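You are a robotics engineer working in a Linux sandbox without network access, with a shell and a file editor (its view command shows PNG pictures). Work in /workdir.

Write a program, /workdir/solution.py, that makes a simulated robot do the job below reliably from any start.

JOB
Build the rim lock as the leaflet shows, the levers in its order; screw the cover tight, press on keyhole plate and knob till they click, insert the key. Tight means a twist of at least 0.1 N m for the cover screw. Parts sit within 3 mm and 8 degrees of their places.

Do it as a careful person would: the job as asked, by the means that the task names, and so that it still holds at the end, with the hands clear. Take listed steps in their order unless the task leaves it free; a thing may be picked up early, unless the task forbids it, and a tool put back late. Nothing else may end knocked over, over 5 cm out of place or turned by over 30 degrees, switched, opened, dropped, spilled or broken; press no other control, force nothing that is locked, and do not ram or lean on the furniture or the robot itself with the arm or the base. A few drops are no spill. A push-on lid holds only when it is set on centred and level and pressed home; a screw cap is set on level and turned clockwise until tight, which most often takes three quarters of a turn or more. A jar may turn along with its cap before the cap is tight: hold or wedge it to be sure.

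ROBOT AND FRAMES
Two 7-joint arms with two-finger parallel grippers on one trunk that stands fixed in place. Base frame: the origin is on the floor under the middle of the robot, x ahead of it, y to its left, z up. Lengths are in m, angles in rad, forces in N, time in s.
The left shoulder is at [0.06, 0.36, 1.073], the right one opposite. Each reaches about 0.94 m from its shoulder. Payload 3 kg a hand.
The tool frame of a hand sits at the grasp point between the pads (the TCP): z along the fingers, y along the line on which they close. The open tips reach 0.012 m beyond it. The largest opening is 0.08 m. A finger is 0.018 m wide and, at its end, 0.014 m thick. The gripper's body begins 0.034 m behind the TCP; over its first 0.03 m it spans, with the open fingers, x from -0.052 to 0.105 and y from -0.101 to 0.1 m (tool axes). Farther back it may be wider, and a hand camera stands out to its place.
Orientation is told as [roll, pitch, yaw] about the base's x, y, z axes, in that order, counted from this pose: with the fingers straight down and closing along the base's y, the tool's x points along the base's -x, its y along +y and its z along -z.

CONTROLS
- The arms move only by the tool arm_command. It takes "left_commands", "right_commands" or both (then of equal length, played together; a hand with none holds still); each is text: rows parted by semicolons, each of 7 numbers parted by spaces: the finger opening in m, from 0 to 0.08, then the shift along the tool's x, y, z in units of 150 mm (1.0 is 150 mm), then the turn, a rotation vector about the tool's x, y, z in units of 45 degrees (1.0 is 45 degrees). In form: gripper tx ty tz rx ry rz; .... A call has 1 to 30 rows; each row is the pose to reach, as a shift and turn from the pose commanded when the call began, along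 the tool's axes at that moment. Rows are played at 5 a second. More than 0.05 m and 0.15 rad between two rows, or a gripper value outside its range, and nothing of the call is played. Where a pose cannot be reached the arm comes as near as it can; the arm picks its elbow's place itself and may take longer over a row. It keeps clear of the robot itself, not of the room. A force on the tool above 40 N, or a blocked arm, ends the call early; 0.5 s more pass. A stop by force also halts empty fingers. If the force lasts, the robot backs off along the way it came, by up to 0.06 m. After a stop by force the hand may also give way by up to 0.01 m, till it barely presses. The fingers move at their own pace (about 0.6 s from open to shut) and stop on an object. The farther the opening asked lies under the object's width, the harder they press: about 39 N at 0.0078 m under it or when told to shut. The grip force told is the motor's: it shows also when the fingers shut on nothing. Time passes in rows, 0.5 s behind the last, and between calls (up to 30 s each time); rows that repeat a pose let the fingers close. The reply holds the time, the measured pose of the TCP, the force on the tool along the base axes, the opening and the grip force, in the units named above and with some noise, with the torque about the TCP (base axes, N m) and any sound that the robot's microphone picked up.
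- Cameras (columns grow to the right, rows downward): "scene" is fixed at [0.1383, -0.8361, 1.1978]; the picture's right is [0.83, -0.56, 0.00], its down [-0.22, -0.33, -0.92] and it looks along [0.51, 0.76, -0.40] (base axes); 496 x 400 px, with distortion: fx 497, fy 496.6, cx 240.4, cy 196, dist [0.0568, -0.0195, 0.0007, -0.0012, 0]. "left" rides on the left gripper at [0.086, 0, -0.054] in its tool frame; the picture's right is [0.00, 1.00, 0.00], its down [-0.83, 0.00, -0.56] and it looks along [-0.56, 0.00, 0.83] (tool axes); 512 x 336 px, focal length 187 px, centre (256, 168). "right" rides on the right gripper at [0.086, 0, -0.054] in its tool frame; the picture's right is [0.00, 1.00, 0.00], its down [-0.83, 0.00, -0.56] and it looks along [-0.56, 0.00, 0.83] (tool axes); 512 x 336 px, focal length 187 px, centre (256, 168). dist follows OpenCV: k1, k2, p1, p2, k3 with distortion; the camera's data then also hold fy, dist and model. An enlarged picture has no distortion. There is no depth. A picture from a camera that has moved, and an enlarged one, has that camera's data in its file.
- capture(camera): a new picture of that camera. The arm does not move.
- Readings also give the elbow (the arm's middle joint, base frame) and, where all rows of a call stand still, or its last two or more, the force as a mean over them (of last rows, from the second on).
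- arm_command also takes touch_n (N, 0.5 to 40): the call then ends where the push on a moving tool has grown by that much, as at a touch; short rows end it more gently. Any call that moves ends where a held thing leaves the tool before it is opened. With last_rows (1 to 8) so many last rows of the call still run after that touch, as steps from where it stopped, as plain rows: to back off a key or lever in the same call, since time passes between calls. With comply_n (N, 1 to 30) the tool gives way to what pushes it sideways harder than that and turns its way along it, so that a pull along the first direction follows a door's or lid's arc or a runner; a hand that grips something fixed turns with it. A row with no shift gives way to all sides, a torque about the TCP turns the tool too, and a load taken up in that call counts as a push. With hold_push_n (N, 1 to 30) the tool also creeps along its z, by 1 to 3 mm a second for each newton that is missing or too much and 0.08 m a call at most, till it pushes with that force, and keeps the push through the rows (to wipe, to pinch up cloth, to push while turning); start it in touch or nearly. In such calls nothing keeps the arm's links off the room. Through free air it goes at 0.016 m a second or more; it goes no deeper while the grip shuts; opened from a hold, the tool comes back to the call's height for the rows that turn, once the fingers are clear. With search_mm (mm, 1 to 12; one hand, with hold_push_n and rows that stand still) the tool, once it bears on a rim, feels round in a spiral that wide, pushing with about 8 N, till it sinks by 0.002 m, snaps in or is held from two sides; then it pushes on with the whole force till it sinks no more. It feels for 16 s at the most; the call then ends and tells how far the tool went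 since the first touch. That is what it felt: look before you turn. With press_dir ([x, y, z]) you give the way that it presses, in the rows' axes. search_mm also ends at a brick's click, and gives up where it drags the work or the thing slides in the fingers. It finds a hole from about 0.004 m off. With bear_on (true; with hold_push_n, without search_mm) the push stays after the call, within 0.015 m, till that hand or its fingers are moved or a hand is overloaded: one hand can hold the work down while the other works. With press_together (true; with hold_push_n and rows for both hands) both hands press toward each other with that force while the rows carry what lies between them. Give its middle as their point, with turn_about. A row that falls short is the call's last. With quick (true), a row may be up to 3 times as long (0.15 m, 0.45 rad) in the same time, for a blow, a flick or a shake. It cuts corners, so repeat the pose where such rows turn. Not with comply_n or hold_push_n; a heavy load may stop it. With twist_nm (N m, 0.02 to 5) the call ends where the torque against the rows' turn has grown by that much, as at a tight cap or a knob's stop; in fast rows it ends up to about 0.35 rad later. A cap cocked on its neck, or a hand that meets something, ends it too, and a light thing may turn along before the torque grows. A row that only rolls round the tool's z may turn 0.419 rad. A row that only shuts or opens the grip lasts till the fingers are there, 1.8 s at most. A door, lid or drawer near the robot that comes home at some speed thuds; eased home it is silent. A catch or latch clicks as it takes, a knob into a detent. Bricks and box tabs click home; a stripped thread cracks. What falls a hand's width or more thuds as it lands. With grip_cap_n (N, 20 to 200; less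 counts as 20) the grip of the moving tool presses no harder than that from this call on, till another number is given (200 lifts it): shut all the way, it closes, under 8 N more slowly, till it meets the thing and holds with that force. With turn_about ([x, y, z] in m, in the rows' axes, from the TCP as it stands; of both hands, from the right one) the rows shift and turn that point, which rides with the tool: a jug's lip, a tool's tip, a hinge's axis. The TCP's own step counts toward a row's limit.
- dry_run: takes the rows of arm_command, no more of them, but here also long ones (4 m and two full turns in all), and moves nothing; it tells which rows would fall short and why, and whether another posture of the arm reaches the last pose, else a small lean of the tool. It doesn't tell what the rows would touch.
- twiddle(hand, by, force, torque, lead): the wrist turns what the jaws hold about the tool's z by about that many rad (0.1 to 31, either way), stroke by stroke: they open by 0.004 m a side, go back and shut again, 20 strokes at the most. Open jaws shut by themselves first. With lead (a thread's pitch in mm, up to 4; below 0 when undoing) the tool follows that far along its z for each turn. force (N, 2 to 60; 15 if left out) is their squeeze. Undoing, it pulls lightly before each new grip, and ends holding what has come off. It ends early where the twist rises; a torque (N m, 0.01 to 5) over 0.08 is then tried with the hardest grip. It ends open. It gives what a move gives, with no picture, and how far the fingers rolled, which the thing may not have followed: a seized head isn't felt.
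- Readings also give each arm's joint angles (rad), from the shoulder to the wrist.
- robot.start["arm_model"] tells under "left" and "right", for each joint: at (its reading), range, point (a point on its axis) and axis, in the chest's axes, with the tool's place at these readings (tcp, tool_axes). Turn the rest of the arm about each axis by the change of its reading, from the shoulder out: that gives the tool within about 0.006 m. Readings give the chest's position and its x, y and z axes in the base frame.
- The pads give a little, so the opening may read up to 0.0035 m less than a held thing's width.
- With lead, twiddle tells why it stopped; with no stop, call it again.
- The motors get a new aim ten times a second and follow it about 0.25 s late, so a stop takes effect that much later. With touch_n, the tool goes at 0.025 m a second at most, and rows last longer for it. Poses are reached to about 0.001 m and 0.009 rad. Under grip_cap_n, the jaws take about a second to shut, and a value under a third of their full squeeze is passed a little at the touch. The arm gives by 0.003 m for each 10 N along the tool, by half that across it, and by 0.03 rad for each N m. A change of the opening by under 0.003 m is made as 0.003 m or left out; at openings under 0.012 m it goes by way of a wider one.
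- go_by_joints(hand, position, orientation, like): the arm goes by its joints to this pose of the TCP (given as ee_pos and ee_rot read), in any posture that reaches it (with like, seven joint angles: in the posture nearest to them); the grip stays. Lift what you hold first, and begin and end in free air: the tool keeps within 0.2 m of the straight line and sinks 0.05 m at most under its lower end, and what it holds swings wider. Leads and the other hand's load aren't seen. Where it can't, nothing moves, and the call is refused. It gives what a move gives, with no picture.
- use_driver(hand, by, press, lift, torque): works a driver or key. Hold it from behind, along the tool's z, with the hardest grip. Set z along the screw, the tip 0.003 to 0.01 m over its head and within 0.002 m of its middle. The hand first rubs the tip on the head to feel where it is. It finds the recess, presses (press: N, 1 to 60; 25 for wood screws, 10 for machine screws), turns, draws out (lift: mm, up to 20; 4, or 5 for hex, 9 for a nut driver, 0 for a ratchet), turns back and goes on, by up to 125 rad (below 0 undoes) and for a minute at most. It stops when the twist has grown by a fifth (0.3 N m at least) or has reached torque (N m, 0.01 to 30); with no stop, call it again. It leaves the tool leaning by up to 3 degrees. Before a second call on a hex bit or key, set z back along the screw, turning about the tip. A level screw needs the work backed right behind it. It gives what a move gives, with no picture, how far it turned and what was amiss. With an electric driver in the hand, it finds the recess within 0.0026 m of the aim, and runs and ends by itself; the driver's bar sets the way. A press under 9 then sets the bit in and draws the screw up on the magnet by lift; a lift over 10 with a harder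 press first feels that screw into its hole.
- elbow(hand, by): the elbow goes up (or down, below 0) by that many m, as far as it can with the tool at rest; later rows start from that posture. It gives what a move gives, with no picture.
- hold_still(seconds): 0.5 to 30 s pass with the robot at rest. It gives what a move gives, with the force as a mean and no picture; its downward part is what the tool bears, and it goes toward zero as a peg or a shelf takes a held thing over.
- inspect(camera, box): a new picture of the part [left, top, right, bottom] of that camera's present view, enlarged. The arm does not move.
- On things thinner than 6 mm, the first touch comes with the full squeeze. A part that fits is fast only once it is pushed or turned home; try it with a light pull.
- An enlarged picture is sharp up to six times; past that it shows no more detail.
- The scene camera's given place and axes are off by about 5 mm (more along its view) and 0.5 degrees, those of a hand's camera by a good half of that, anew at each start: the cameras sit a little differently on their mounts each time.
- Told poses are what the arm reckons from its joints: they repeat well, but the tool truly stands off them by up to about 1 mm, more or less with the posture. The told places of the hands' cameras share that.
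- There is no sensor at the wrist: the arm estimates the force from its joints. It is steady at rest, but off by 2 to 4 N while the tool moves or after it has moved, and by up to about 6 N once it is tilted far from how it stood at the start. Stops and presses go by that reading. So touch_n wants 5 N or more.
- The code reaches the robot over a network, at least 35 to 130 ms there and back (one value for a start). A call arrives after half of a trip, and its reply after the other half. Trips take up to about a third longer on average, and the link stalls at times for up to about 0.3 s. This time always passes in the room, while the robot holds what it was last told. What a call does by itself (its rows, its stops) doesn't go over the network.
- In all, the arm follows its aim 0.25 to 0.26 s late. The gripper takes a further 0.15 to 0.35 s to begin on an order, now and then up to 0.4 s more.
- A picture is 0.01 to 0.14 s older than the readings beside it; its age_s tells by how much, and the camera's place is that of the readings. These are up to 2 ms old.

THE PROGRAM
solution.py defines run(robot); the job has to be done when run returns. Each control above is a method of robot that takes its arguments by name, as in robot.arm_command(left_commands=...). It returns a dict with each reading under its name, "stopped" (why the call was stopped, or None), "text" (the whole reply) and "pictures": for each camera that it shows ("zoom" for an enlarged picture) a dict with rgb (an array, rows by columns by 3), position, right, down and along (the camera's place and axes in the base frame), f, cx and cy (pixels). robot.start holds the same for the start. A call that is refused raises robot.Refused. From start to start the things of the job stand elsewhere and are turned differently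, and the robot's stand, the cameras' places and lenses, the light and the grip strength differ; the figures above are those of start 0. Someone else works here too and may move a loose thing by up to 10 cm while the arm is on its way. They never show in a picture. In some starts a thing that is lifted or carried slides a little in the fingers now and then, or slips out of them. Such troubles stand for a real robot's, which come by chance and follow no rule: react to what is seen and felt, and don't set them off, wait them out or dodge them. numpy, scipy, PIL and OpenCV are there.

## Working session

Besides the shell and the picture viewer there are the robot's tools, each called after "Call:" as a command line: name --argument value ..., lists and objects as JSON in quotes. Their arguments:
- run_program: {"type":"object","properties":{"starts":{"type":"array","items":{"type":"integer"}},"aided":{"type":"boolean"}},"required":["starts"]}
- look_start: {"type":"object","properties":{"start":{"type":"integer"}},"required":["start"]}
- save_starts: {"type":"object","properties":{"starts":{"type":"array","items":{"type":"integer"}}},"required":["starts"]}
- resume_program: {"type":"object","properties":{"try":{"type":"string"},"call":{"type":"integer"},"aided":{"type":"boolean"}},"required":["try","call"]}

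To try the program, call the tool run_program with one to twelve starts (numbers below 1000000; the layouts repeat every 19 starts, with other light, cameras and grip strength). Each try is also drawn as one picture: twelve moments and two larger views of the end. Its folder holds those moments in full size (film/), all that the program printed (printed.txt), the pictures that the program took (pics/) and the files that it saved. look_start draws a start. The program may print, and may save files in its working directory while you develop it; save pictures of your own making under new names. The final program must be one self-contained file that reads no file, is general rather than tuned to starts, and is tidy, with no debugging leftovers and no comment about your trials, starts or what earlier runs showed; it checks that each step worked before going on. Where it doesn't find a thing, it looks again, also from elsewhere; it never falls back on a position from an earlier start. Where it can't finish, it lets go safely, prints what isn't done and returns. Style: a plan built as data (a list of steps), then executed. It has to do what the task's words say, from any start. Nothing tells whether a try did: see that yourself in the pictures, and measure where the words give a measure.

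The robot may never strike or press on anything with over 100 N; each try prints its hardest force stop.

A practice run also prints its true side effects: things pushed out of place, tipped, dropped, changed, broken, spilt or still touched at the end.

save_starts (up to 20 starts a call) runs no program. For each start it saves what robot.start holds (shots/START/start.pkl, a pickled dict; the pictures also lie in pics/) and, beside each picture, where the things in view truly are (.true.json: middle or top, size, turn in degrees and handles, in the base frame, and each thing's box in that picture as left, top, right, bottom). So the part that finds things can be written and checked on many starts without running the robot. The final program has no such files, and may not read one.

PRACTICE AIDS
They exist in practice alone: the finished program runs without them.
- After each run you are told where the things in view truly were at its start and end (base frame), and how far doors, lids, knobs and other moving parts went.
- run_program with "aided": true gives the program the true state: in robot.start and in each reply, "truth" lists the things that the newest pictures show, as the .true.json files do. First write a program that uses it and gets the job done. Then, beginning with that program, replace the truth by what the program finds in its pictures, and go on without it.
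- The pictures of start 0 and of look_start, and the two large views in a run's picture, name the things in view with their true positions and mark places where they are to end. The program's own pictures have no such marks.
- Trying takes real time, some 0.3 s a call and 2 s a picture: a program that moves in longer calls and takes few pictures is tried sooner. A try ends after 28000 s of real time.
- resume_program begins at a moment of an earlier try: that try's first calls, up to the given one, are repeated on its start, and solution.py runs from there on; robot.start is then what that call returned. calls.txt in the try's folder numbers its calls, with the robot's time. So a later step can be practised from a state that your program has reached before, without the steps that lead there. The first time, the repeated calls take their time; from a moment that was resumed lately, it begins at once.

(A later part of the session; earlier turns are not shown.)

```bash
cd /workdir; cat src/c_vision.py src/d_arm.py
```

```text
from a_geometry import *

# ----------------------------------------------------------------------------
# Finding a shape's pose from the edges in pictures
# ----------------------------------------------------------------------------


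class Picture:
    """One picture with its camera's pose; `blockers` lists the (shape, pose) pairs in the way."""

    DIRECTIONS = 12
    FAINT = 0.04

    def __init__(self, data, correction=np.eye(4)):
        self.rgb, self.focal = data["rgb"], float(data["f"])
        self.centre = np.array([data["cx"], data["cy"]], np.float32) - 0.5
        axes = Rotation.from_matrix(np.c_[data["right"], data["down"], data["along"]])
        self.told = pose(1000 * np.asarray(data["position"]), axes.as_matrix())
        self.camera = self.told @ correction
        self.blockers = []
        image = cv2.GaussianBlur(np.sqrt(self.rgb.astype(np.float32) + 6), (0, 0), 0.9)
        self.gx = cv2.Sobel(image, cv2.CV_32F, 1, 0, scale=1 / 8)
        self.gy = cv2.Sobel(image, cv2.CV_32F, 0, 1, scale=1 / 8)
        self._distances = None

    def pixels(self, local):
        return self.centre + local[..., :2] * (self.focal / np.maximum(local[..., 2:], 1))

    def project(self, points):
        return self.pixels(apply(inverse(self.camera), points))

    def inside(self, pixels, border=2):
        size = np.array(self.rgb.shape[1::-1])
        return ((pixels >= border) & (pixels <= size - 1 - border)).all(-1)

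    def on_plane(self, pixels, z):
        """Where the rays through these pixels meet the level plane at height z."""
        rays = np.c_[(np.atleast_2d(pixels) - self.centre) / self.focal,
                     np.ones(len(np.atleast_2d(pixels)))] @ self.camera[:3, :3].T
        return self.camera[:3, 3] + rays * ((z - self.camera[2, 3]) / rays[:, 2:])

    def unblocked(self, points, margin=0.5):
        free = self.inside(self.project(points))
        for shape, place in self.blockers:
            back = inverse(place)
            free[free] = ~shape.hides(apply(back, points[free]),
                                      apply(back, self.camera[:3, 3]), margin)
        return free

    def edges_of(self, shape, place):
        """The shape's edge points that show here, and their normals in the picture."""
        shown = shape.seen_from(apply(inverse(place), self.camera[:3, 3]))
        shown = shown[self.unblocked(apply(place, shape.points[shown]))]
        points = shape.points[shown]
        along = (self.project(apply(place, points + 0.05 * shape.tangents[shown]))
                 - self.project(apply(place, points)))
        length = np.linalg.norm(along, axis=1)
        keep = length > 0.3 * np.max(length, initial=0)
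        return points[keep], unit(along[keep]) @ np.array([[0.0, 1.0], [-1.0, 0.0]])

    def nearest_edges(self, pixels, normals, reach):
        """Offset along each normal to the best edge within reach (px), and its strength."""
        steps = np.arange(-int(reach) - 2, int(reach) + 3)
        where = (pixels[:, None] + steps[None, :, None] * normals[:, None]).astype(np.float32)
        gx, gy = (cv2.remap(g, where[..., 0], where[..., 1], cv2.INTER_LINEAR)
                  for g in (self.gx, self.gy))
        nx, ny = normals[:, 0, None, None], normals[:, 1, None, None]
        across = np.linalg.norm(gx * nx + gy * ny, axis=2)
        along = np.linalg.norm(gx * ny - gy * nx, axis=2)[:, 1:-1]
        before, here, after = across[:, :-2], across[:, 1:-1], across[:, 2:]
        peak = (here > before) & (here >= after) & (here > self.FAINT) & (along < 0.6 * here)
        offset = steps[1:-1] + 0.5 * (before - after) / np.minimum(before - 2 * here + after, -1e-6)
        strength = np.where(peak, here / (here + 0.15), 0)
        best = (strength * np.exp(-2 * (offset / (reach + 1)) ** 2)).argmax(1)
        rows = np.arange(len(pixels))
        return offset[rows, best], strength[rows, best]

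    def edge_distances(self):
        """For each direction, a map of the distance (px) to the nearest edge of that direction."""
        if self._distances is None:
            xx, yy, xy = ((a * b).sum(2) for a, b in
                          ((self.gx, self.gx), (self.gy, self.gy), (self.gx, self.gy)))
            angle = 0.5 * np.arctan2(2 * xy, xx - yy)
            size = np.sqrt(0.5 * (xx + yy + np.hypot(xx - yy, 2 * xy)))
            floor = max(0.09, 3.5 * float(np.median(size)))
            dx, dy = ((400 * size * f(angle)).astype(np.int16) for f in (np.cos, np.sin))
            edges = cv2.Canny(dx, dy, 400 * floor, 640 * floor, L2gradient=True) > 0
            maps = []
            for k in range(self.DIRECTIONS):
                fits = edges & (np.abs(wrap(np.degrees(angle) - 180 * k / self.DIRECTIONS, 180)) < 16)
                maps.append(cv2.distanceTransform((~fits).astype(np.uint8), cv2.DIST_L2, 3))
            self._distances = np.minimum(maps, 1000)
        return self._distances


def resampled(source, target, size):
    """A picture as another lens at the same place would show it, and which pixels it covers."""
    scale = target["f"] / source["f"]
    offset = [target[key] - scale * source[key] + (scale - 1) / 2 for key in ("cx", "cy")]
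    mapping = np.c_[scale * np.eye(2), offset]
    rgb = source["rgb"].astype(np.float32)
    covered = cv2.warpAffine(np.ones(rgb.shape[:2], np.uint8), mapping, size, flags=cv2.INTER_NEAREST)
    return cv2.warpAffine(rgb, mapping, size, borderMode=cv2.BORDER_REPLICATE), covered > 0


def grid(*spans):
    """All shifts on a grid; each span is (reach, step) for one axis."""
    axes = [np.arange(-(reach // step), reach // step + 1) * step for reach, step in spans]
    shifts = np.stack(np.meshgrid(*axes, indexing="ij"), -1).reshape(-1, len(spans))
    return np.pad(shifts, ((0, 0), (0, 3 - len(spans))))


def edge_support(picture, shape, place, shifts, slack):
    """For each shift of the place: how many of the shape's edge points meet an edge, and of how many."""
    points, normals = picture.edges_of(shape, place)
    total = len(points)
    if not total:
        return np.zeros(len(shifts)), 0
    maps = picture.edge_distances()
    local = apply(inverse(picture.camera) @ place, points).astype(np.float32)
    moves = (shifts @ picture.camera[:3, :3]).astype(np.float32)
    which = np.round(np.arctan2(normals[:, 1], normals[:, 0]) / np.pi * len(maps)).astype(int) % len(maps)
    spread = max(1.0, slack * picture.focal / np.median(local[:, 2]))
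    support, kept = np.zeros(len(shifts)), np.arange(len(shifts))
    for count in (24, 160):
        some = np.unique(np.linspace(0, total - 1, count).astype(int))
        pixels = np.rint(picture.pixels(local[some] + moves[kept, None])).astype(np.int32)
        u = np.clip(pixels[..., 0], 0, maps.shape[2] - 1)
        v = np.clip(pixels[..., 1], 0, maps.shape[1] - 1)
        near = 1 / (1 + (maps[which[some], v, u] / spread) ** 2) ** 2
        mean = np.where((u == pixels[..., 0]) & (v == pixels[..., 1]), near, 0.15).mean(1)
        support[kept] = mean * (0.8 if count == 24 else 1)
        kept = kept[np.argsort(-mean)[:150 + len(shifts) // 30]]
    return support * total, total


def best_guesses(pictures, shape, places, shifts, slack, count=4):
    """Tries every shift (base axes) of every place; gives the best poses that differ."""
    scores = np.zeros((len(places), len(shifts)), np.float32)
    for row, place in enumerate(places):
        support, totals = zip(*(edge_support(picture, shape, place, shifts, slack) for picture in pictures))
        scores[row] = sum(support) / (sum(totals) + 10)
    guesses = []
    probe = shape.corners[:: 1 + len(shape.corners) // 20]
    for index in np.argsort(-scores, axis=None)[:100 * count]:
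        row, column = np.unravel_index(index, scores.shape)
        guess = pose(shifts[column]) @ places[row]
        if all(np.abs(apply(guess, probe) - apply(other, probe)).max() > 2.5 * slack
               for other in guesses):
            guesses.append(guess)
        if len(guesses) == count:
            break
    return guesses


class Fit:
    """A fitted pose; `share` is the part of the expected edges that was found."""

    def __init__(self, place, share, count):
        self.pose, self.share, self.count = place, share, count
        self.score = share * count / (count + 20)


def refine(pictures, shape, guess, doubt, reaches=(2.0, 1.2, 0.8, 0.5, 0.35, 0.3),
           prior=None, frame=np.eye(4)):
    """Pulls the shape onto the edges.

    `doubt` gives the spread (mm, degrees) round the prior pose, along and about the axes of
    `frame`, which is given in the shape's frame.
    """
    anchor = (guess if prior is None else prior) @ frame
    stiffness = 1 / np.r_[doubt[:3], np.radians(doubt[3:])] ** 2
    place, back = guess @ frame, inverse(frame)
    share, count = 0.0, 0
    for reach in reaches:
        slopes, misses, weights, limits = [], [], [], []
        for picture in pictures:
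            points, normals = picture.edges_of(shape, place @ back)
            if not len(points):
                continue
            points = apply(back, points)
            view = inverse(picture.camera) @ place
            local = apply(view, points)
            scale = picture.focal / local[:, 2]
            offset, strength = picture.nearest_edges(picture.pixels(local), normals,
                                                     max(1.0, reach * np.median(scale)))
            pull = np.c_[normals, -(normals * local[:, :2]).sum(1) / local[:, 2]] @ view[:3, :3]
            slopes.append(np.c_[pull, np.cross(points, pull)])
            misses.append(offset / scale)
            weights.append(strength / (0.2 ** 2 + (1.0 / scale) ** 2))
            limits.append(np.maximum(reach, 1.5 / scale))
        if not slopes:
            return Fit(guess, 0.0, 0)
        slope, miss, weight, limit = map(np.concatenate, (slopes, misses, weights, limits))
        weight *= min(1, 60 / max(np.count_nonzero(weight), 1))
        drift, step = to_vector(inverse(anchor) @ place), np.zeros(6)
        for _ in range(5):
            trust = weight / (1 + ((miss - slope @ step) / (0.4 * limit)) ** 2) ** 2
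            step = np.linalg.solve(slope.T @ (slope * trust[:, None]) + np.diag(stiffness),
                                   slope.T @ (trust * miss) - stiffness * drift)
        place = place @ from_vector(step)
        found = (weight > 0) & (np.abs(miss - slope @ step) < 0.7 * limit)
        share, count = found.mean(), int(found.sum())
    return Fit(place @ back, share, count)


def best_fit(pictures, shape, guesses, doubt, **options):
    fits = [refine(pictures, shape, guess, doubt, **options) for guess in guesses]
    return max(fits, key=lambda fit: fit.score)


def search(picture, kind, area, heights, rests=(np.eye(4),), count=6):
    """Fits of a kind of thing anywhere in an area (x0, x1, y0, y1), the best first."""
    shape = kind.shape
    slack = float(np.clip(shape.radius / 14, 1.5, 6))
    step = np.degrees(2 * slack / shape.radius)
    cells = np.maximum(np.round(np.diff(area)[::2] / max(170, 2.5 * shape.radius)), 1).astype(int)
    reach = np.diff(area)[::2] / cells / 2
    shifts = grid((reach[0] + slack, 1.5 * slack), (reach[1] + slack, 1.5 * slack))
    places = []
    for rest in rests:
        period = kind.period if tilt_of(rest) % 180 < 1 else 360
        yaws = np.linspace(0, period, int(period / step) + 1, endpoint=False)
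        centred = shift(*-apply(rest, shape.middle)[:2]) @ rest
        places += [flat(area[0] + (2 * i + 1) * reach[0], area[2] + (2 * j + 1) * reach[1], z, yaw) @ centred
                   for i in range(cells[0]) for j in range(cells[1]) for z in heights for yaw in yaws]
    reaches = (2 * slack, 1.5 * slack, slack, 1.2, 0.8, 0.6)
    fits = [refine([picture], shape, guess, [10, 10, 0.5, 0.2, 0.2, 10], reaches, frame=level_frame(guess))
            for guess in best_guesses([picture], shape, places, shifts, slack, count)]
    return sorted(fits, key=lambda fit: -fit.score)


def level_frame(place):
    """The base's axes, told in the frame of a thing at this pose."""
    return pose(rotation=place[:3, :3].T)
from b_models import *
from c_vision import *

# ----------------------------------------------------------------------------
# One arm with its gripper and camera
# ----------------------------------------------------------------------------


class Arm:
    """`aim` is the commanded pose and `pose` the one read back; both are the TCP's."""

    LONGEST = 714.0
    WRIST = (-105.0, 200.0)
    VIEW = np.array([512, 336])
    FOCAL = 186.7

    def __init__(self, robot, side):
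        self.robot, self.side = robot, side
        self.sign = 1 if side == "left" else -1
        self.shoulder = np.array([60.0, 360.0 * self.sign, 1073.0])
        self.correction, self.offset = np.eye(4), np.zeros(3)
        self.read(robot.start)
        self.aim, self.opening = self.pose, min(self.width, 80.0)

    def read(self, reply):
        angles = Rotation.from_euler("xyz", reply[f"{self.side}_ee_rot"])
        position = 1000 * np.array(reply[f"{self.side}_ee_pos"]) + self.offset
        self.pose = pose(position, angles.as_matrix()) @ DOWN
        self.width = 1000 * reply[f"{self.side}_gripper_width"]
        self.force = np.array(reply[f"{self.side}_wrist_force"])
        self.text = reply.get("text", "")
        return reply

    # -- reach

    def stretch(self, tool):
        """How far the wrist would be from the shoulder."""
        back = self.shoulder - tool[:3, 3]
        along = -back @ tool[:3, 2]
        return np.hypot(np.sqrt(max(back @ back - along ** 2, 0)) - 88, along - 207)

    def roll(self, tool):
        """The hand's yaw from the arm's direction, counted within the wrist's range."""
        ahead = tool[:3, 3] - self.shoulder
        yaw = yaw_of(upright(tool) @ DOWN) - np.degrees(np.arctan2(ahead[1], ahead[0]))
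        middle = np.mean(self.WRIST)
        return wrap(-self.sign * yaw - middle) + middle

    def strain(self, tool):
        """How far the wrist would be turned from its handiest angle."""
        return abs(self.roll(tool) - 30)

    def reaches(self, tool):
        return self.stretch(tool) < self.LONGEST and self.WRIST[0] < self.roll(tool) < self.WRIST[1]

    # -- moving

    def way(self, start, end, step, angle=7.0):
        """Poses along a straight line; the hand turns the way that its wrist allows."""
        swing = wrap(yaw_of(upright(end)) - yaw_of(upright(start)))
        swing += 360 * round((-self.sign * (self.roll(end) - self.roll(start)) - swing) / 360)
        lean = to_vector(inverse(turn("z", swing) @ start) @ end)[3:]
        travel = end[:3, 3] - start[:3, 3]
        turning = abs(swing) + np.degrees(np.linalg.norm(lean))
        count = int(max(np.linalg.norm(travel) / step, turning / angle)) + 1
        poses = [pose(start[:3, 3] + share * travel,
                      (turn("z", share * swing) @ start @ from_vector(np.r_[0, 0, 0, share * lean]))[:3, :3])
                 for share in np.arange(1, count + 1) / count]
        return [self.within_reach(between) for between in poses[:-1]] + [end]

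    def within_reach(self, tool):
        inward = unit((self.shoulder - tool[:3, 3]) * (1, 1, 0))
        return pose(inward * max(self.stretch(tool) - self.LONGEST - 2, 0)) @ tool

    def play(self, poses, **options):
        """Plays the poses as rows; tells whether all of them were reached."""
        for first in range(0, len(poses), 20):
            batch = poses[first:first + 20]
            rows = (to_vector(inverse(self.aim) @ target) / np.repeat([150, np.pi / 4], 3) for target in batch)
            text = ";".join(" ".join(f"{value:.5f}" for value in (self.opening / 1000, *row)) for row in rows)
            reply = self.read(self.robot.arm_command(**{f"{self.side}_commands": text}, **options))
            self.aim = batch[-1]
            if reply["stopped"] or "out of reach" in self.text:
                self.aim = self.pose
                return False
        return True

    def move(self, *targets, step=40.0, **options):
        poses, start = [], self.aim
        for target in targets:
            poses += self.way(start, target, step)
            start = target
        return self.play(poses + [start], **options)

    def settle(self, target, within, tries=6):
        """Comes to the target from aside till it is met, since the joints ignore very small steps."""
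        command = target
        for _ in range(tries):
            self.play([shift(2, 2, 4) @ command @ from_vector(np.r_[0, 0, 0, 0.008, 0.008, 0.015]), command, command])
            miss = (target - self.pose)[:3, 3]
            if np.hypot(*miss[:2]) < within:
                break
            command = pose(0.5 * miss) @ command

    def lower(self, depth, force=7.0):
        """Goes straight down by this depth, or till the push has grown by the force."""
        depths = np.linspace(0, depth, int(depth / 1.8) + 2)[1:]
        return self.play([lifted(self.aim, -down) for down in (*depths, depth)], touch_n=force)

    def twiddle(self, turns, torque, lead):
        """Turns what stands between the fingers clockwise, stroke by stroke; ends with them open."""
        self.read(self.robot.twiddle(hand=self.side, by=2 * np.pi * turns, force=15, torque=torque, lead=lead))
        self.aim, self.opening = self.pose, self.width

    def set_opening(self, width):
        width = float(np.clip(width, 0, 80))
        if width != self.opening:
            self.opening = width
            self.play([self.aim])

    # -- looking

    def camera(self):
        return self.pose @ MOUNT @ self.correction

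    def window(self, points):
        """The part of the camera's view (left, top, right, bottom) that holds these points."""
        local = apply(inverse(self.camera()), points)
        pixels = self.VIEW / 2 + self.FOCAL * local[:, :2] / np.maximum(local[:, 2:], 10)
        return np.r_[np.clip(pixels.min(0), 0, self.VIEW), np.clip(pixels.max(0), 0, self.VIEW)]

    def enlarged(self, window):
        share = np.clip(((window[2:] - window[:2]) / self.VIEW).max(), 1 / 6, 1)
        size = np.ceil(share * self.VIEW)
        corner = np.clip(np.round((window[:2] + window[2:] - size) / 2), 0, self.VIEW - size)
        reply = self.robot.inspect(camera=self.side, box=[int(v) for v in (*corner, *(corner + size))])
        return reply["pictures"]["zoom"]

    def picture(self, data):
        """The picture; the arm's poses are shifted to agree with its camera's told place."""
        picture = Picture(data, self.correction)
        picture.tool = picture.told @ inverse(MOUNT)
        change = picture.tool[:3, 3] - self.pose[:3, 3]
        self.offset, self.aim, self.pose = self.offset + change, pose(change) @ self.aim, picture.tool
        picture.blockers = fingers_at(picture.tool, self.width)
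        return picture

    def look(self, points, margin=4.0):
        """One enlarged picture that holds these points."""
        around = np.vstack([points + margin * np.array(way) for way in np.vstack([np.eye(3), -np.eye(3)])])
        return self.picture(self.enlarged(self.window(around)))

    def panorama(self, points, zoom):
        """One picture of these points, put together from enlarged ones."""
        window = self.window(points)
        corner, size = np.floor(window[:2]), np.ceil(window[2:] - window[:2])
        data = self.robot.capture(camera=self.side)["pictures"][self.side]
        whole = dict(data, f=zoom * data["f"], cx=zoom * (data["cx"] - corner[0]),
                     cy=zoom * (data["cy"] - corner[1]))
        extent = tuple(int(v) for v in zoom * size)
        blurred = resampled(data, whole, extent)[0]
        rgb, tile = blurred.copy(), self.VIEW / zoom
        counts = np.ceil((size - 4) / (tile - 4)).astype(int)
        for x in np.linspace(0, max(size[0] - tile[0], 0), counts[0]):
            for y in np.linspace(0, max(size[1] - tile[1], 0), counts[1]):
                start = corner + (x, y)
                piece, covered = resampled(self.enlarged(np.r_[start, start + tile]), whole, extent)
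                gain = np.median((blurred[covered] + 1) / (piece[covered] + 1), axis=0)
                rgb[covered] = gain * piece[covered]
        return self.picture(dict(whole, rgb=np.clip(rgb, 0, 255).astype(np.uint8)))

    def calibrate(self):
        """Finds how the camera sits on its mount from its view of the open fingers."""
        self.correction, pictures = np.eye(4), []
        for _, place in fingers_at(self.pose, self.width):
            picture = self.look(apply(place, FINGER.corners[FINGER.corners[:, 2] > -10]), margin=7)
            finger = inverse(self.pose) @ place
            picture.camera, picture.blockers = MOUNT, []
            pictures.append((picture, finger))
        pair = Shape.joined([(FINGER, finger) for _, finger in pictures])
        pictures = [picture for picture, _ in pictures]
        guesses = best_guesses(pictures, pair, [np.eye(4)], grid((9, 1), (9, 1), (9, 1)), 0.7)
        fit = best_fit(pictures, pair, guesses, [5, 5, 5, 0.4, 0.4, 0.4])
        self.correction = inverse(MOUNT) @ inverse(fit.pose) @ MOUNT
        return fit.share > 0.7
```

```bash
cd /workdir; cat src/e_bench.py src/f_lookout.py
```

```text
from d_arm import *

# ----------------------------------------------------------------------------
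# What is known of the things on the bench, and which grasps that leaves
# ----------------------------------------------------------------------------


class Setback(Exception):
    """Something did not go as planned; the step starts again from a fresh look."""


class Relief:
    """A height map of the table and the bodies on it, each widened by the margin."""

    CORNER, EXTENT, STEP = np.array([450.0, -750.0]), np.array([750.0, 1500.0]), 0.05

    def __init__(self, bodies, margin):
        self.cell = max(0.2, margin / 4)
        self.heights = np.zeros((self.EXTENT / self.cell).astype(int), np.uint16)
        solids = [apply(place, solid) for shape, place in bodies for solid in shape.volumes]
        for solid in sorted(solids, key=lambda corners: corners[:, 2].max()):
            outline = cv2.convexHull(np.ascontiguousarray(self.cells(solid)[:, ::-1]))
            top = int(max(solid[:, 2].max() - TABLE, 0) / self.STEP)
            cv2.fillConvexPoly(self.heights, outline, top)
            cv2.polylines(self.heights, [outline], True, top, 1 + int(2 * margin / self.cell))

    def cells(self, points):
        return np.rint((points[..., :2] - self.CORNER) / self.cell).astype(np.int32)

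    def clearance(self, points):
        """How far the points could sink before one of them touches."""
        cells = np.clip(self.cells(points), 0, np.array(self.heights.shape) - 1)
        return (points[..., 2] - TABLE - self.STEP * self.heights[cells[..., 0], cells[..., 1]]).min(-1)


@dataclass
class Grasp:
    """`tool` is the tool's pose in the part's frame; the part goes from `source` to `target`."""
    grip: Grip
    tool: np.ndarray
    source: np.ndarray
    target: np.ndarray
    opening: float

    def lean(self):
        return tilt_of(self.tool @ DOWN)


class Bench:
    """`loose` holds poses in the base frame, `built` the poses of fitted parts in the case."""

    def __init__(self):
        self.loose, self.built = {}, {}

    def pose(self, name):
        return self.loose["case"] @ self.built[name] if name in self.built else self.loose[name]

    def load_of(self, name):
        """The things that ride on this one."""
        if name == "case":
            return list(self.built)
        if name != "rack":
            return []
        return [part for part, place in RACK_PLACES.items() if part in self.loose
                and np.linalg.norm((self.loose[part] - self.loose[name] @ place)[:3, 3]) < 8]

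    def put(self, name, place):
        """Notes a thing's new pose; what rides on it goes along."""
        for part in set(self.load_of(name)) & set(self.loose):
            self.loose[part] = place @ inverse(self.loose[name]) @ self.loose[part]
        self.loose[name] = place

    def bodies(self, *without):
        return [(KINDS[name].shape, self.pose(name))
                for name in (*self.loose, *self.built) if name not in without]


class Planner:
    """Finds grasps of one part that the arms reach and the other things leave room for."""

    FRONT = 575.0
    RELEASE = 2.4
    ROOMY, TIGHT = 1.5, 0.0
    LEAST = {ROOMY: 0.2, TIGHT: -0.6}

    def __init__(self, bench, name):
        self.bench, self.name = bench, name
        self.kind, others = KINDS[name], bench.bodies(name)
        self.reliefs = {margin: Relief(others, margin) for margin in (self.ROOMY, self.TIGHT, 3.0)}

    def has_room(self, arm, tool, openings, margin):
        """Whether the hand can come straight down to this pose."""
        return (arm.reaches(tool) and arm.reaches(lifted(tool, 60))
                and all(self.reliefs[margin].clearance(apply(tool, finger_points(opening))) > self.LEAST[margin]
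                        for opening in openings)
                and self.reliefs[3.0].clearance(apply(tool, PALM_SKIN)) > 2.5)

    def easiest(self, arm, place, tool, openings, margin):
        """Among the part's alike poses, the handiest that leaves the hand room."""
        places = sorted(self.kind.alike(place), key=lambda alike: arm.strain(alike @ tool))
        return next((alike for alike in places if self.has_room(arm, alike @ tool, openings, margin)), None)

    def holds(self, arm, place, grips):
        """The ways to hold the part as (grip, tool pose, margin), the plainest first."""
        ranked = []
        for rank, grip in enumerate(grips):
            for flip, lean in product((0, 180), grip.leans()):
                tool = grip.tool(flip, lean)
                strain = min(arm.strain(alike @ tool) for alike in self.kind.alike(place)[::3])
                cost = 8 * rank / max(len(grips) - 1, 1) + max(lean, -2.5 * lean) + strain / 15
                ranked += [(cost, grip, tool, self.ROOMY), (cost + 10, grip, tool, self.TIGHT)]
        return [row[1:] for row in sorted(ranked, key=lambda row: row[0])]

    def grasps(self, arm, source, target, grips=None):
        """The grasps with which this arm can take the part from source to target; None is anywhere."""
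        for grip, tool, margin in self.holds(arm, source if target is None else target, grips or self.kind.grips):
            end = None
            if target is not None:
                end = self.easiest(arm, target, tool, [grip.width, grip.width + self.RELEASE], margin)
                if end is None:
                    continue
            if source is None:
                yield Grasp(grip, tool, None, end, grip.width + 12)
                continue
            for gap in (12, 7, 4) if margin else (7, 4, self.RELEASE):
                start = self.easiest(arm, source, tool, [grip.width, grip.width + gap], margin)
                if start is not None:
                    yield Grasp(grip, tool, start, end, grip.width + gap)
                    break

    def free_places(self):
        """Poses on the bare table between the arms, those with most room round them first."""
        relief, shape = self.reliefs[3.0], self.kind.shape
        room = relief.cell * cv2.distanceTransform((relief.heights == 0).astype(np.uint8), cv2.DIST_L2, 3)
        outline, shifts = shape.points[::1 + len(shape.points) // 80], grid((90, 10), (120, 10))
        ranked = []
        for yaw in range(-180, 180, 15) if self.kind.period else [0]:
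            place = flat(680, 20, TABLE, yaw) @ shift(*-shape.middle[:2])
            points = apply(place, outline) + shifts[:, None]
            cells = relief.cells(points)
            gaps = np.minimum(room[cells[..., 0], cells[..., 1]], points[..., 0] - self.FRONT).min(1)
            ranked += [(min(gap, 30) - 0.03 * np.linalg.norm(move) - 0.03 * abs(wrap(yaw + 90)), move, place)
                       for gap, move in zip(gaps, shifts) if gap > 3]
        return (pose(move) @ place for _, move, place in sorted(ranked, key=lambda row: -row[0]))

    def hand_over(self, giver, taker, source, target):
        """A grasp with which one arm lays the part where the other can take it to the target."""
        taking = list(islice(self.grasps(taker, None, target), 2))
        for grasp in islice(self.grasps(giver, source, None), 6):
            for place in islice(self.free_places(), 1500):
                grasp.target = self.easiest(giver, place, grasp.tool, [grasp.grip.width + 12], self.ROOMY)
                if grasp.target is not None and any(
                        self.easiest(taker, place, other.tool, [other.opening], self.ROOMY) is not None
                        for other in taking):
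                    return grasp
        return None

    def slide(self, arm, distance):
        """A grasp that slides the thing toward the arm, by as much of the distance as there is room for."""
        source = self.bench.pose(self.name)
        relief = Relief(self.bench.bodies(self.name, *self.bench.load_of(self.name)), 4.0)
        toward = pose(unit((arm.shoulder - apply(source, self.kind.shape.middle)) * (1, 1, 0)))
        moves = sorted(product(np.arange(distance, 0, -4.0), (0, 12, -12, 25, -25, 45, -45)),
                       key=lambda move: -move[0] * np.cos(np.radians(move[1])))
        grasps = list(islice(self.grasps(arm, source, None, self.kind.handles), 12))
        for (length, angle), grasp in product(moves, grasps):
            points = apply(source, np.vstack([self.kind.shape.points + (0, 0, 1.5),
                                              apply(grasp.tool, finger_points(grasp.opening)[::4])]))
            move = length * (turn("z", angle) @ toward)[:3, 3]
            if all(relief.clearance(points + share * move) > 0 for share in (1, 0.75, 0.5, 0.25)):
                grasp.target = pose(move) @ source
                return grasp
        return None
from e_bench import *

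# ----------------------------------------------------------------------------
# Looking for things and measuring them
# ----------------------------------------------------------------------------

PAINTS = {"red": (1.0, 0.0, 0.0), "yellow": (1.0, 0.85, 0.0), "green": (0.0, 1.0, 0.2), "blue": (0.0, 0.25, 1.0)}
LEVERS = [f"{colour} lever" for colour in LEVER_COLOURS]


def colour_at(picture, points):
    pixels = picture.project(points)
    pixels = np.rint(pixels[picture.inside(pixels)]).astype(int)
    return np.median(picture.rgb[pixels[:, 1], pixels[:, 0]], axis=0) if len(pixels) else np.zeros(3)


def name_paints(samples):
    """Which lever each of five colour samples shows, and whether that is clear."""
    samples = np.asarray(samples, float) + 1
    best = None
    for order in permutations(LEVER_COLOURS):
        tints = np.log(samples / samples[order.index("white")])
        tints -= tints.mean(1, keepdims=True)
        matches = [unit(tint) @ unit(PAINTS[colour] - np.mean(PAINTS[colour]))
                   for tint, colour in zip(tints, order) if colour != "white"]
        if best is None or sum(matches) > sum(best[0]):
            best = matches, order
    return [f"{colour} lever" for colour in best[1]], min(best[0]) > 0.7


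class Lookout:
    """Keeps the bench's poses true to what the hands' cameras see."""

    SIDES = {
        "left": ((570, 970, 0, 470), {"tray": 0, "bolt": 0, "latch": 0, "follower": 0, "rose": 8}),
        "right": ((570, 970, -580, 30), {"case": 3, "mat": 0, "rack": 0, "cover": 0, "screwdriver": 0}),
    }
    FOUND, SEEN = 0.42, 0.45

    def __init__(self, bench, arms):
        self.bench, self.arms = bench, arms

    def screen(self, pictures, arm, *without):
        """Tells the pictures what stands in their way."""
        hands = [body for other in self.arms for body in fingers_at(other.pose, other.width)]
        hands += [(PALM, other.pose) for other in self.arms if other is not arm]
        for picture in pictures:
            picture.blockers = hands + self.bench.bodies("mat", "leaflet", *without)
        return pictures

    def overview(self, arm, area, zoom=3):
        region = at_height(rectangle(area[0] - 20, area[1] + 20, area[2] - 30, area[3] + 30), TABLE)
        return arm.panorama(region, zoom)

    def survey(self, arm):
        """Notes what is still unknown on this arm's side; tells whether nothing is missing now."""
        area, heights = self.SIDES[arm.side]
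        picture = self.overview(arm, area)
        for name, height in heights.items():
            if name not in self.bench.loose:
                fit = search(picture, KINDS[name], area, [TABLE + height])[0]
                if fit.score > self.FOUND:
                    self.bench.loose[name] = fit.pose
        wanted = list(heights)
        if "rack" in heights and "rack" in self.bench.loose:
            for name, place in RACK_PLACES.items():
                self.bench.loose.setdefault(name, self.bench.pose("rack") @ place)
        if "tray" in heights:
            wanted += LEVERS
            if LEVERS[0] not in self.bench.loose:
                self.find_levers(picture, area)
        return all(name in self.bench.loose for name in wanted)

    def find_levers(self, picture, area):
        places = []
        for fit in search(picture, LEVER, area, [TABLE + 16], count=14):
            middle = apply(fit.pose, LEVER.shape.middle)
            if fit.score > self.FOUND and all(
                    np.linalg.norm(middle - apply(other, LEVER.shape.middle)) > 25 for other in places):
                places.append(fit.pose)
        if len(places) >= len(LEVERS):
            paint = grid((6, 1), (7, 1)) + (16, 0, 3)
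            names, clear = name_paints([colour_at(picture, apply(place, paint)) for place in places[:5]])
            if clear:
                self.bench.loose.update(zip(names, places))

    def read_leaflet(self, arm):
        """The levers in the leaflet's order, from the icons of its five lever panels; None if unclear."""
        shape, sheet = KINDS["leaflet"].shape, flat(945, -80, TABLE + 8.4)
        picture = arm.panorama(apply(sheet, shape.corners * (1, 1.7, 1.1)), 3)
        guesses = best_guesses([picture], shape, [sheet @ turn("z", yaw) for yaw in np.arange(-16, 17, 1.5)],
                               grid((80, 4), (200, 4)), 3, 6)
        fit = best_fit([picture], shape, guesses, [10, 10, 1, 0.3, 0.3, 5], reaches=(6, 4, 3, 2, 1.5, 1.5))
        paints = [apply(fit.pose @ LEANING, grid((1, 0.25), (1, 0.25)) + icon) for icon in LEVER_ICONS]
        if fit.share < 0.7 or not picture.unblocked(np.vstack(paints), 3).all():
            return None
        self.bench.loose["leaflet"] = fit.pose
        names, clear = name_paints([colour_at(picture, paint) for paint in paints])
        return names if clear else None

    def follow(self, pictures, name, guess, reach, swing, doubt):
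        """Fits a thing that lies near its guessed pose, within `reach` mm and `swing` degrees."""
        kind = KINDS[name]
        slack = float(np.clip(reach / 8, 0.5, 1.5))
        step = np.degrees(2 * slack / kind.shape.radius)
        middle = pose(apply(guess, kind.shape.middle))
        places = [middle @ turn("z", yaw) @ inverse(middle) @ guess
                  for yaw in grid((swing if kind.period else 0, step))[:, 0]]
        guesses = best_guesses(pictures, kind.shape, places, grid((reach, slack), (reach, slack)), slack, 2)
        frame = pose(kind.shape.middle) @ level_frame(guess)
        return best_fit(pictures, kind.shape, guesses, doubt, frame=frame)

    def check(self, arm, name):
        """Measures a loose thing anew from close by; tells whether it is still about there."""
        guess = self.bench.pose(name)
        pictures = self.screen([arm.look(apply(guess, KINDS[name].shape.corners), 8)], arm, name)
        fit = self.follow(pictures, name, guess, 6, 6, [3, 3, 0.6, 0.4, 0.4, 4])
        if fit.share > self.SEEN:
            if name in self.bench.load_of("rack"):
                rack = self.bench.pose("rack")
                self.bench.put("rack", pose((fit.pose - rack @ RACK_PLACES[name])[:3, 3]) @ rack)
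            self.bench.put(name, fit.pose)
        return fit.share > self.SEEN

    def view_lock(self, arms, points, *without):
        """Pictures of the lock and of these points; the first arm's tell where the lock is."""
        anchor = "cover" if "cover" in self.bench.built else "case"
        pictures = []
        for arm in arms:
            guess = self.bench.pose(anchor)
            pair = [arm.look(apply(guess, KINDS[anchor].shape.corners)), arm.look(points, 6)]
            self.screen(pair, arm, anchor, *without)
            fit = self.follow(pair, anchor, guess, 5, 3, [3, 3, 1.5, 0.5, 0.5, 3])
            if fit.share < self.SEEN:
                if arm is arms[0]:
                    raise Setback("the lock is not where it was")
                continue
            if arm is arms[0]:
                self.bench.put("case", fit.pose @ inverse(guess) @ self.bench.pose("case"))
            for picture in pair:
                picture.camera = self.bench.pose(anchor) @ inverse(fit.pose) @ picture.camera
            pictures.append((arm, pair[1]))
        return pictures

    def screened(self, views, *without):
        return [self.screen([picture], arm, *without)[0] for arm, picture in views]

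    def in_hand(self, views, name, tool, grasp):
        """Fits a held part, which may have slid or swung between the pads."""
        shape, pictures = KINDS[name].shape, self.screened(views, name)
        expected = tool @ inverse(grasp.tool)
        step = np.degrees(1.6 / shape.radius)
        places = [tool @ turn("y", swing) @ inverse(grasp.tool) for swing in grid((3 * step, step))[:, 0]]
        slides = grid((6, 0.75), (0, 1), (6, 0.75)) @ tool[:3, :3].T
        guesses = [expected, *best_guesses(pictures, shape, places, slides, 0.75, 2)]
        doubt = [1.5, 0.4, 1.5, 0.5, 2, 4 if grasp.grip.round else 0.7]
        return best_fit(pictures, shape, guesses, doubt, frame=grasp.tool)

    def in_lock(self, views, name):
        """Measures a fitted part anew; tells whether it shows about where it was."""
        fit = self.follow(self.screened(views, name), name, self.bench.pose(name), 2, 3,
                          [1.5, 1.5, 0.3, 0.7, 0.7, 3])
        if fit.share > self.SEEN:
            self.bench.built[name] = inverse(self.bench.pose("case")) @ fit.pose
        return fit.share > self.SEEN
```

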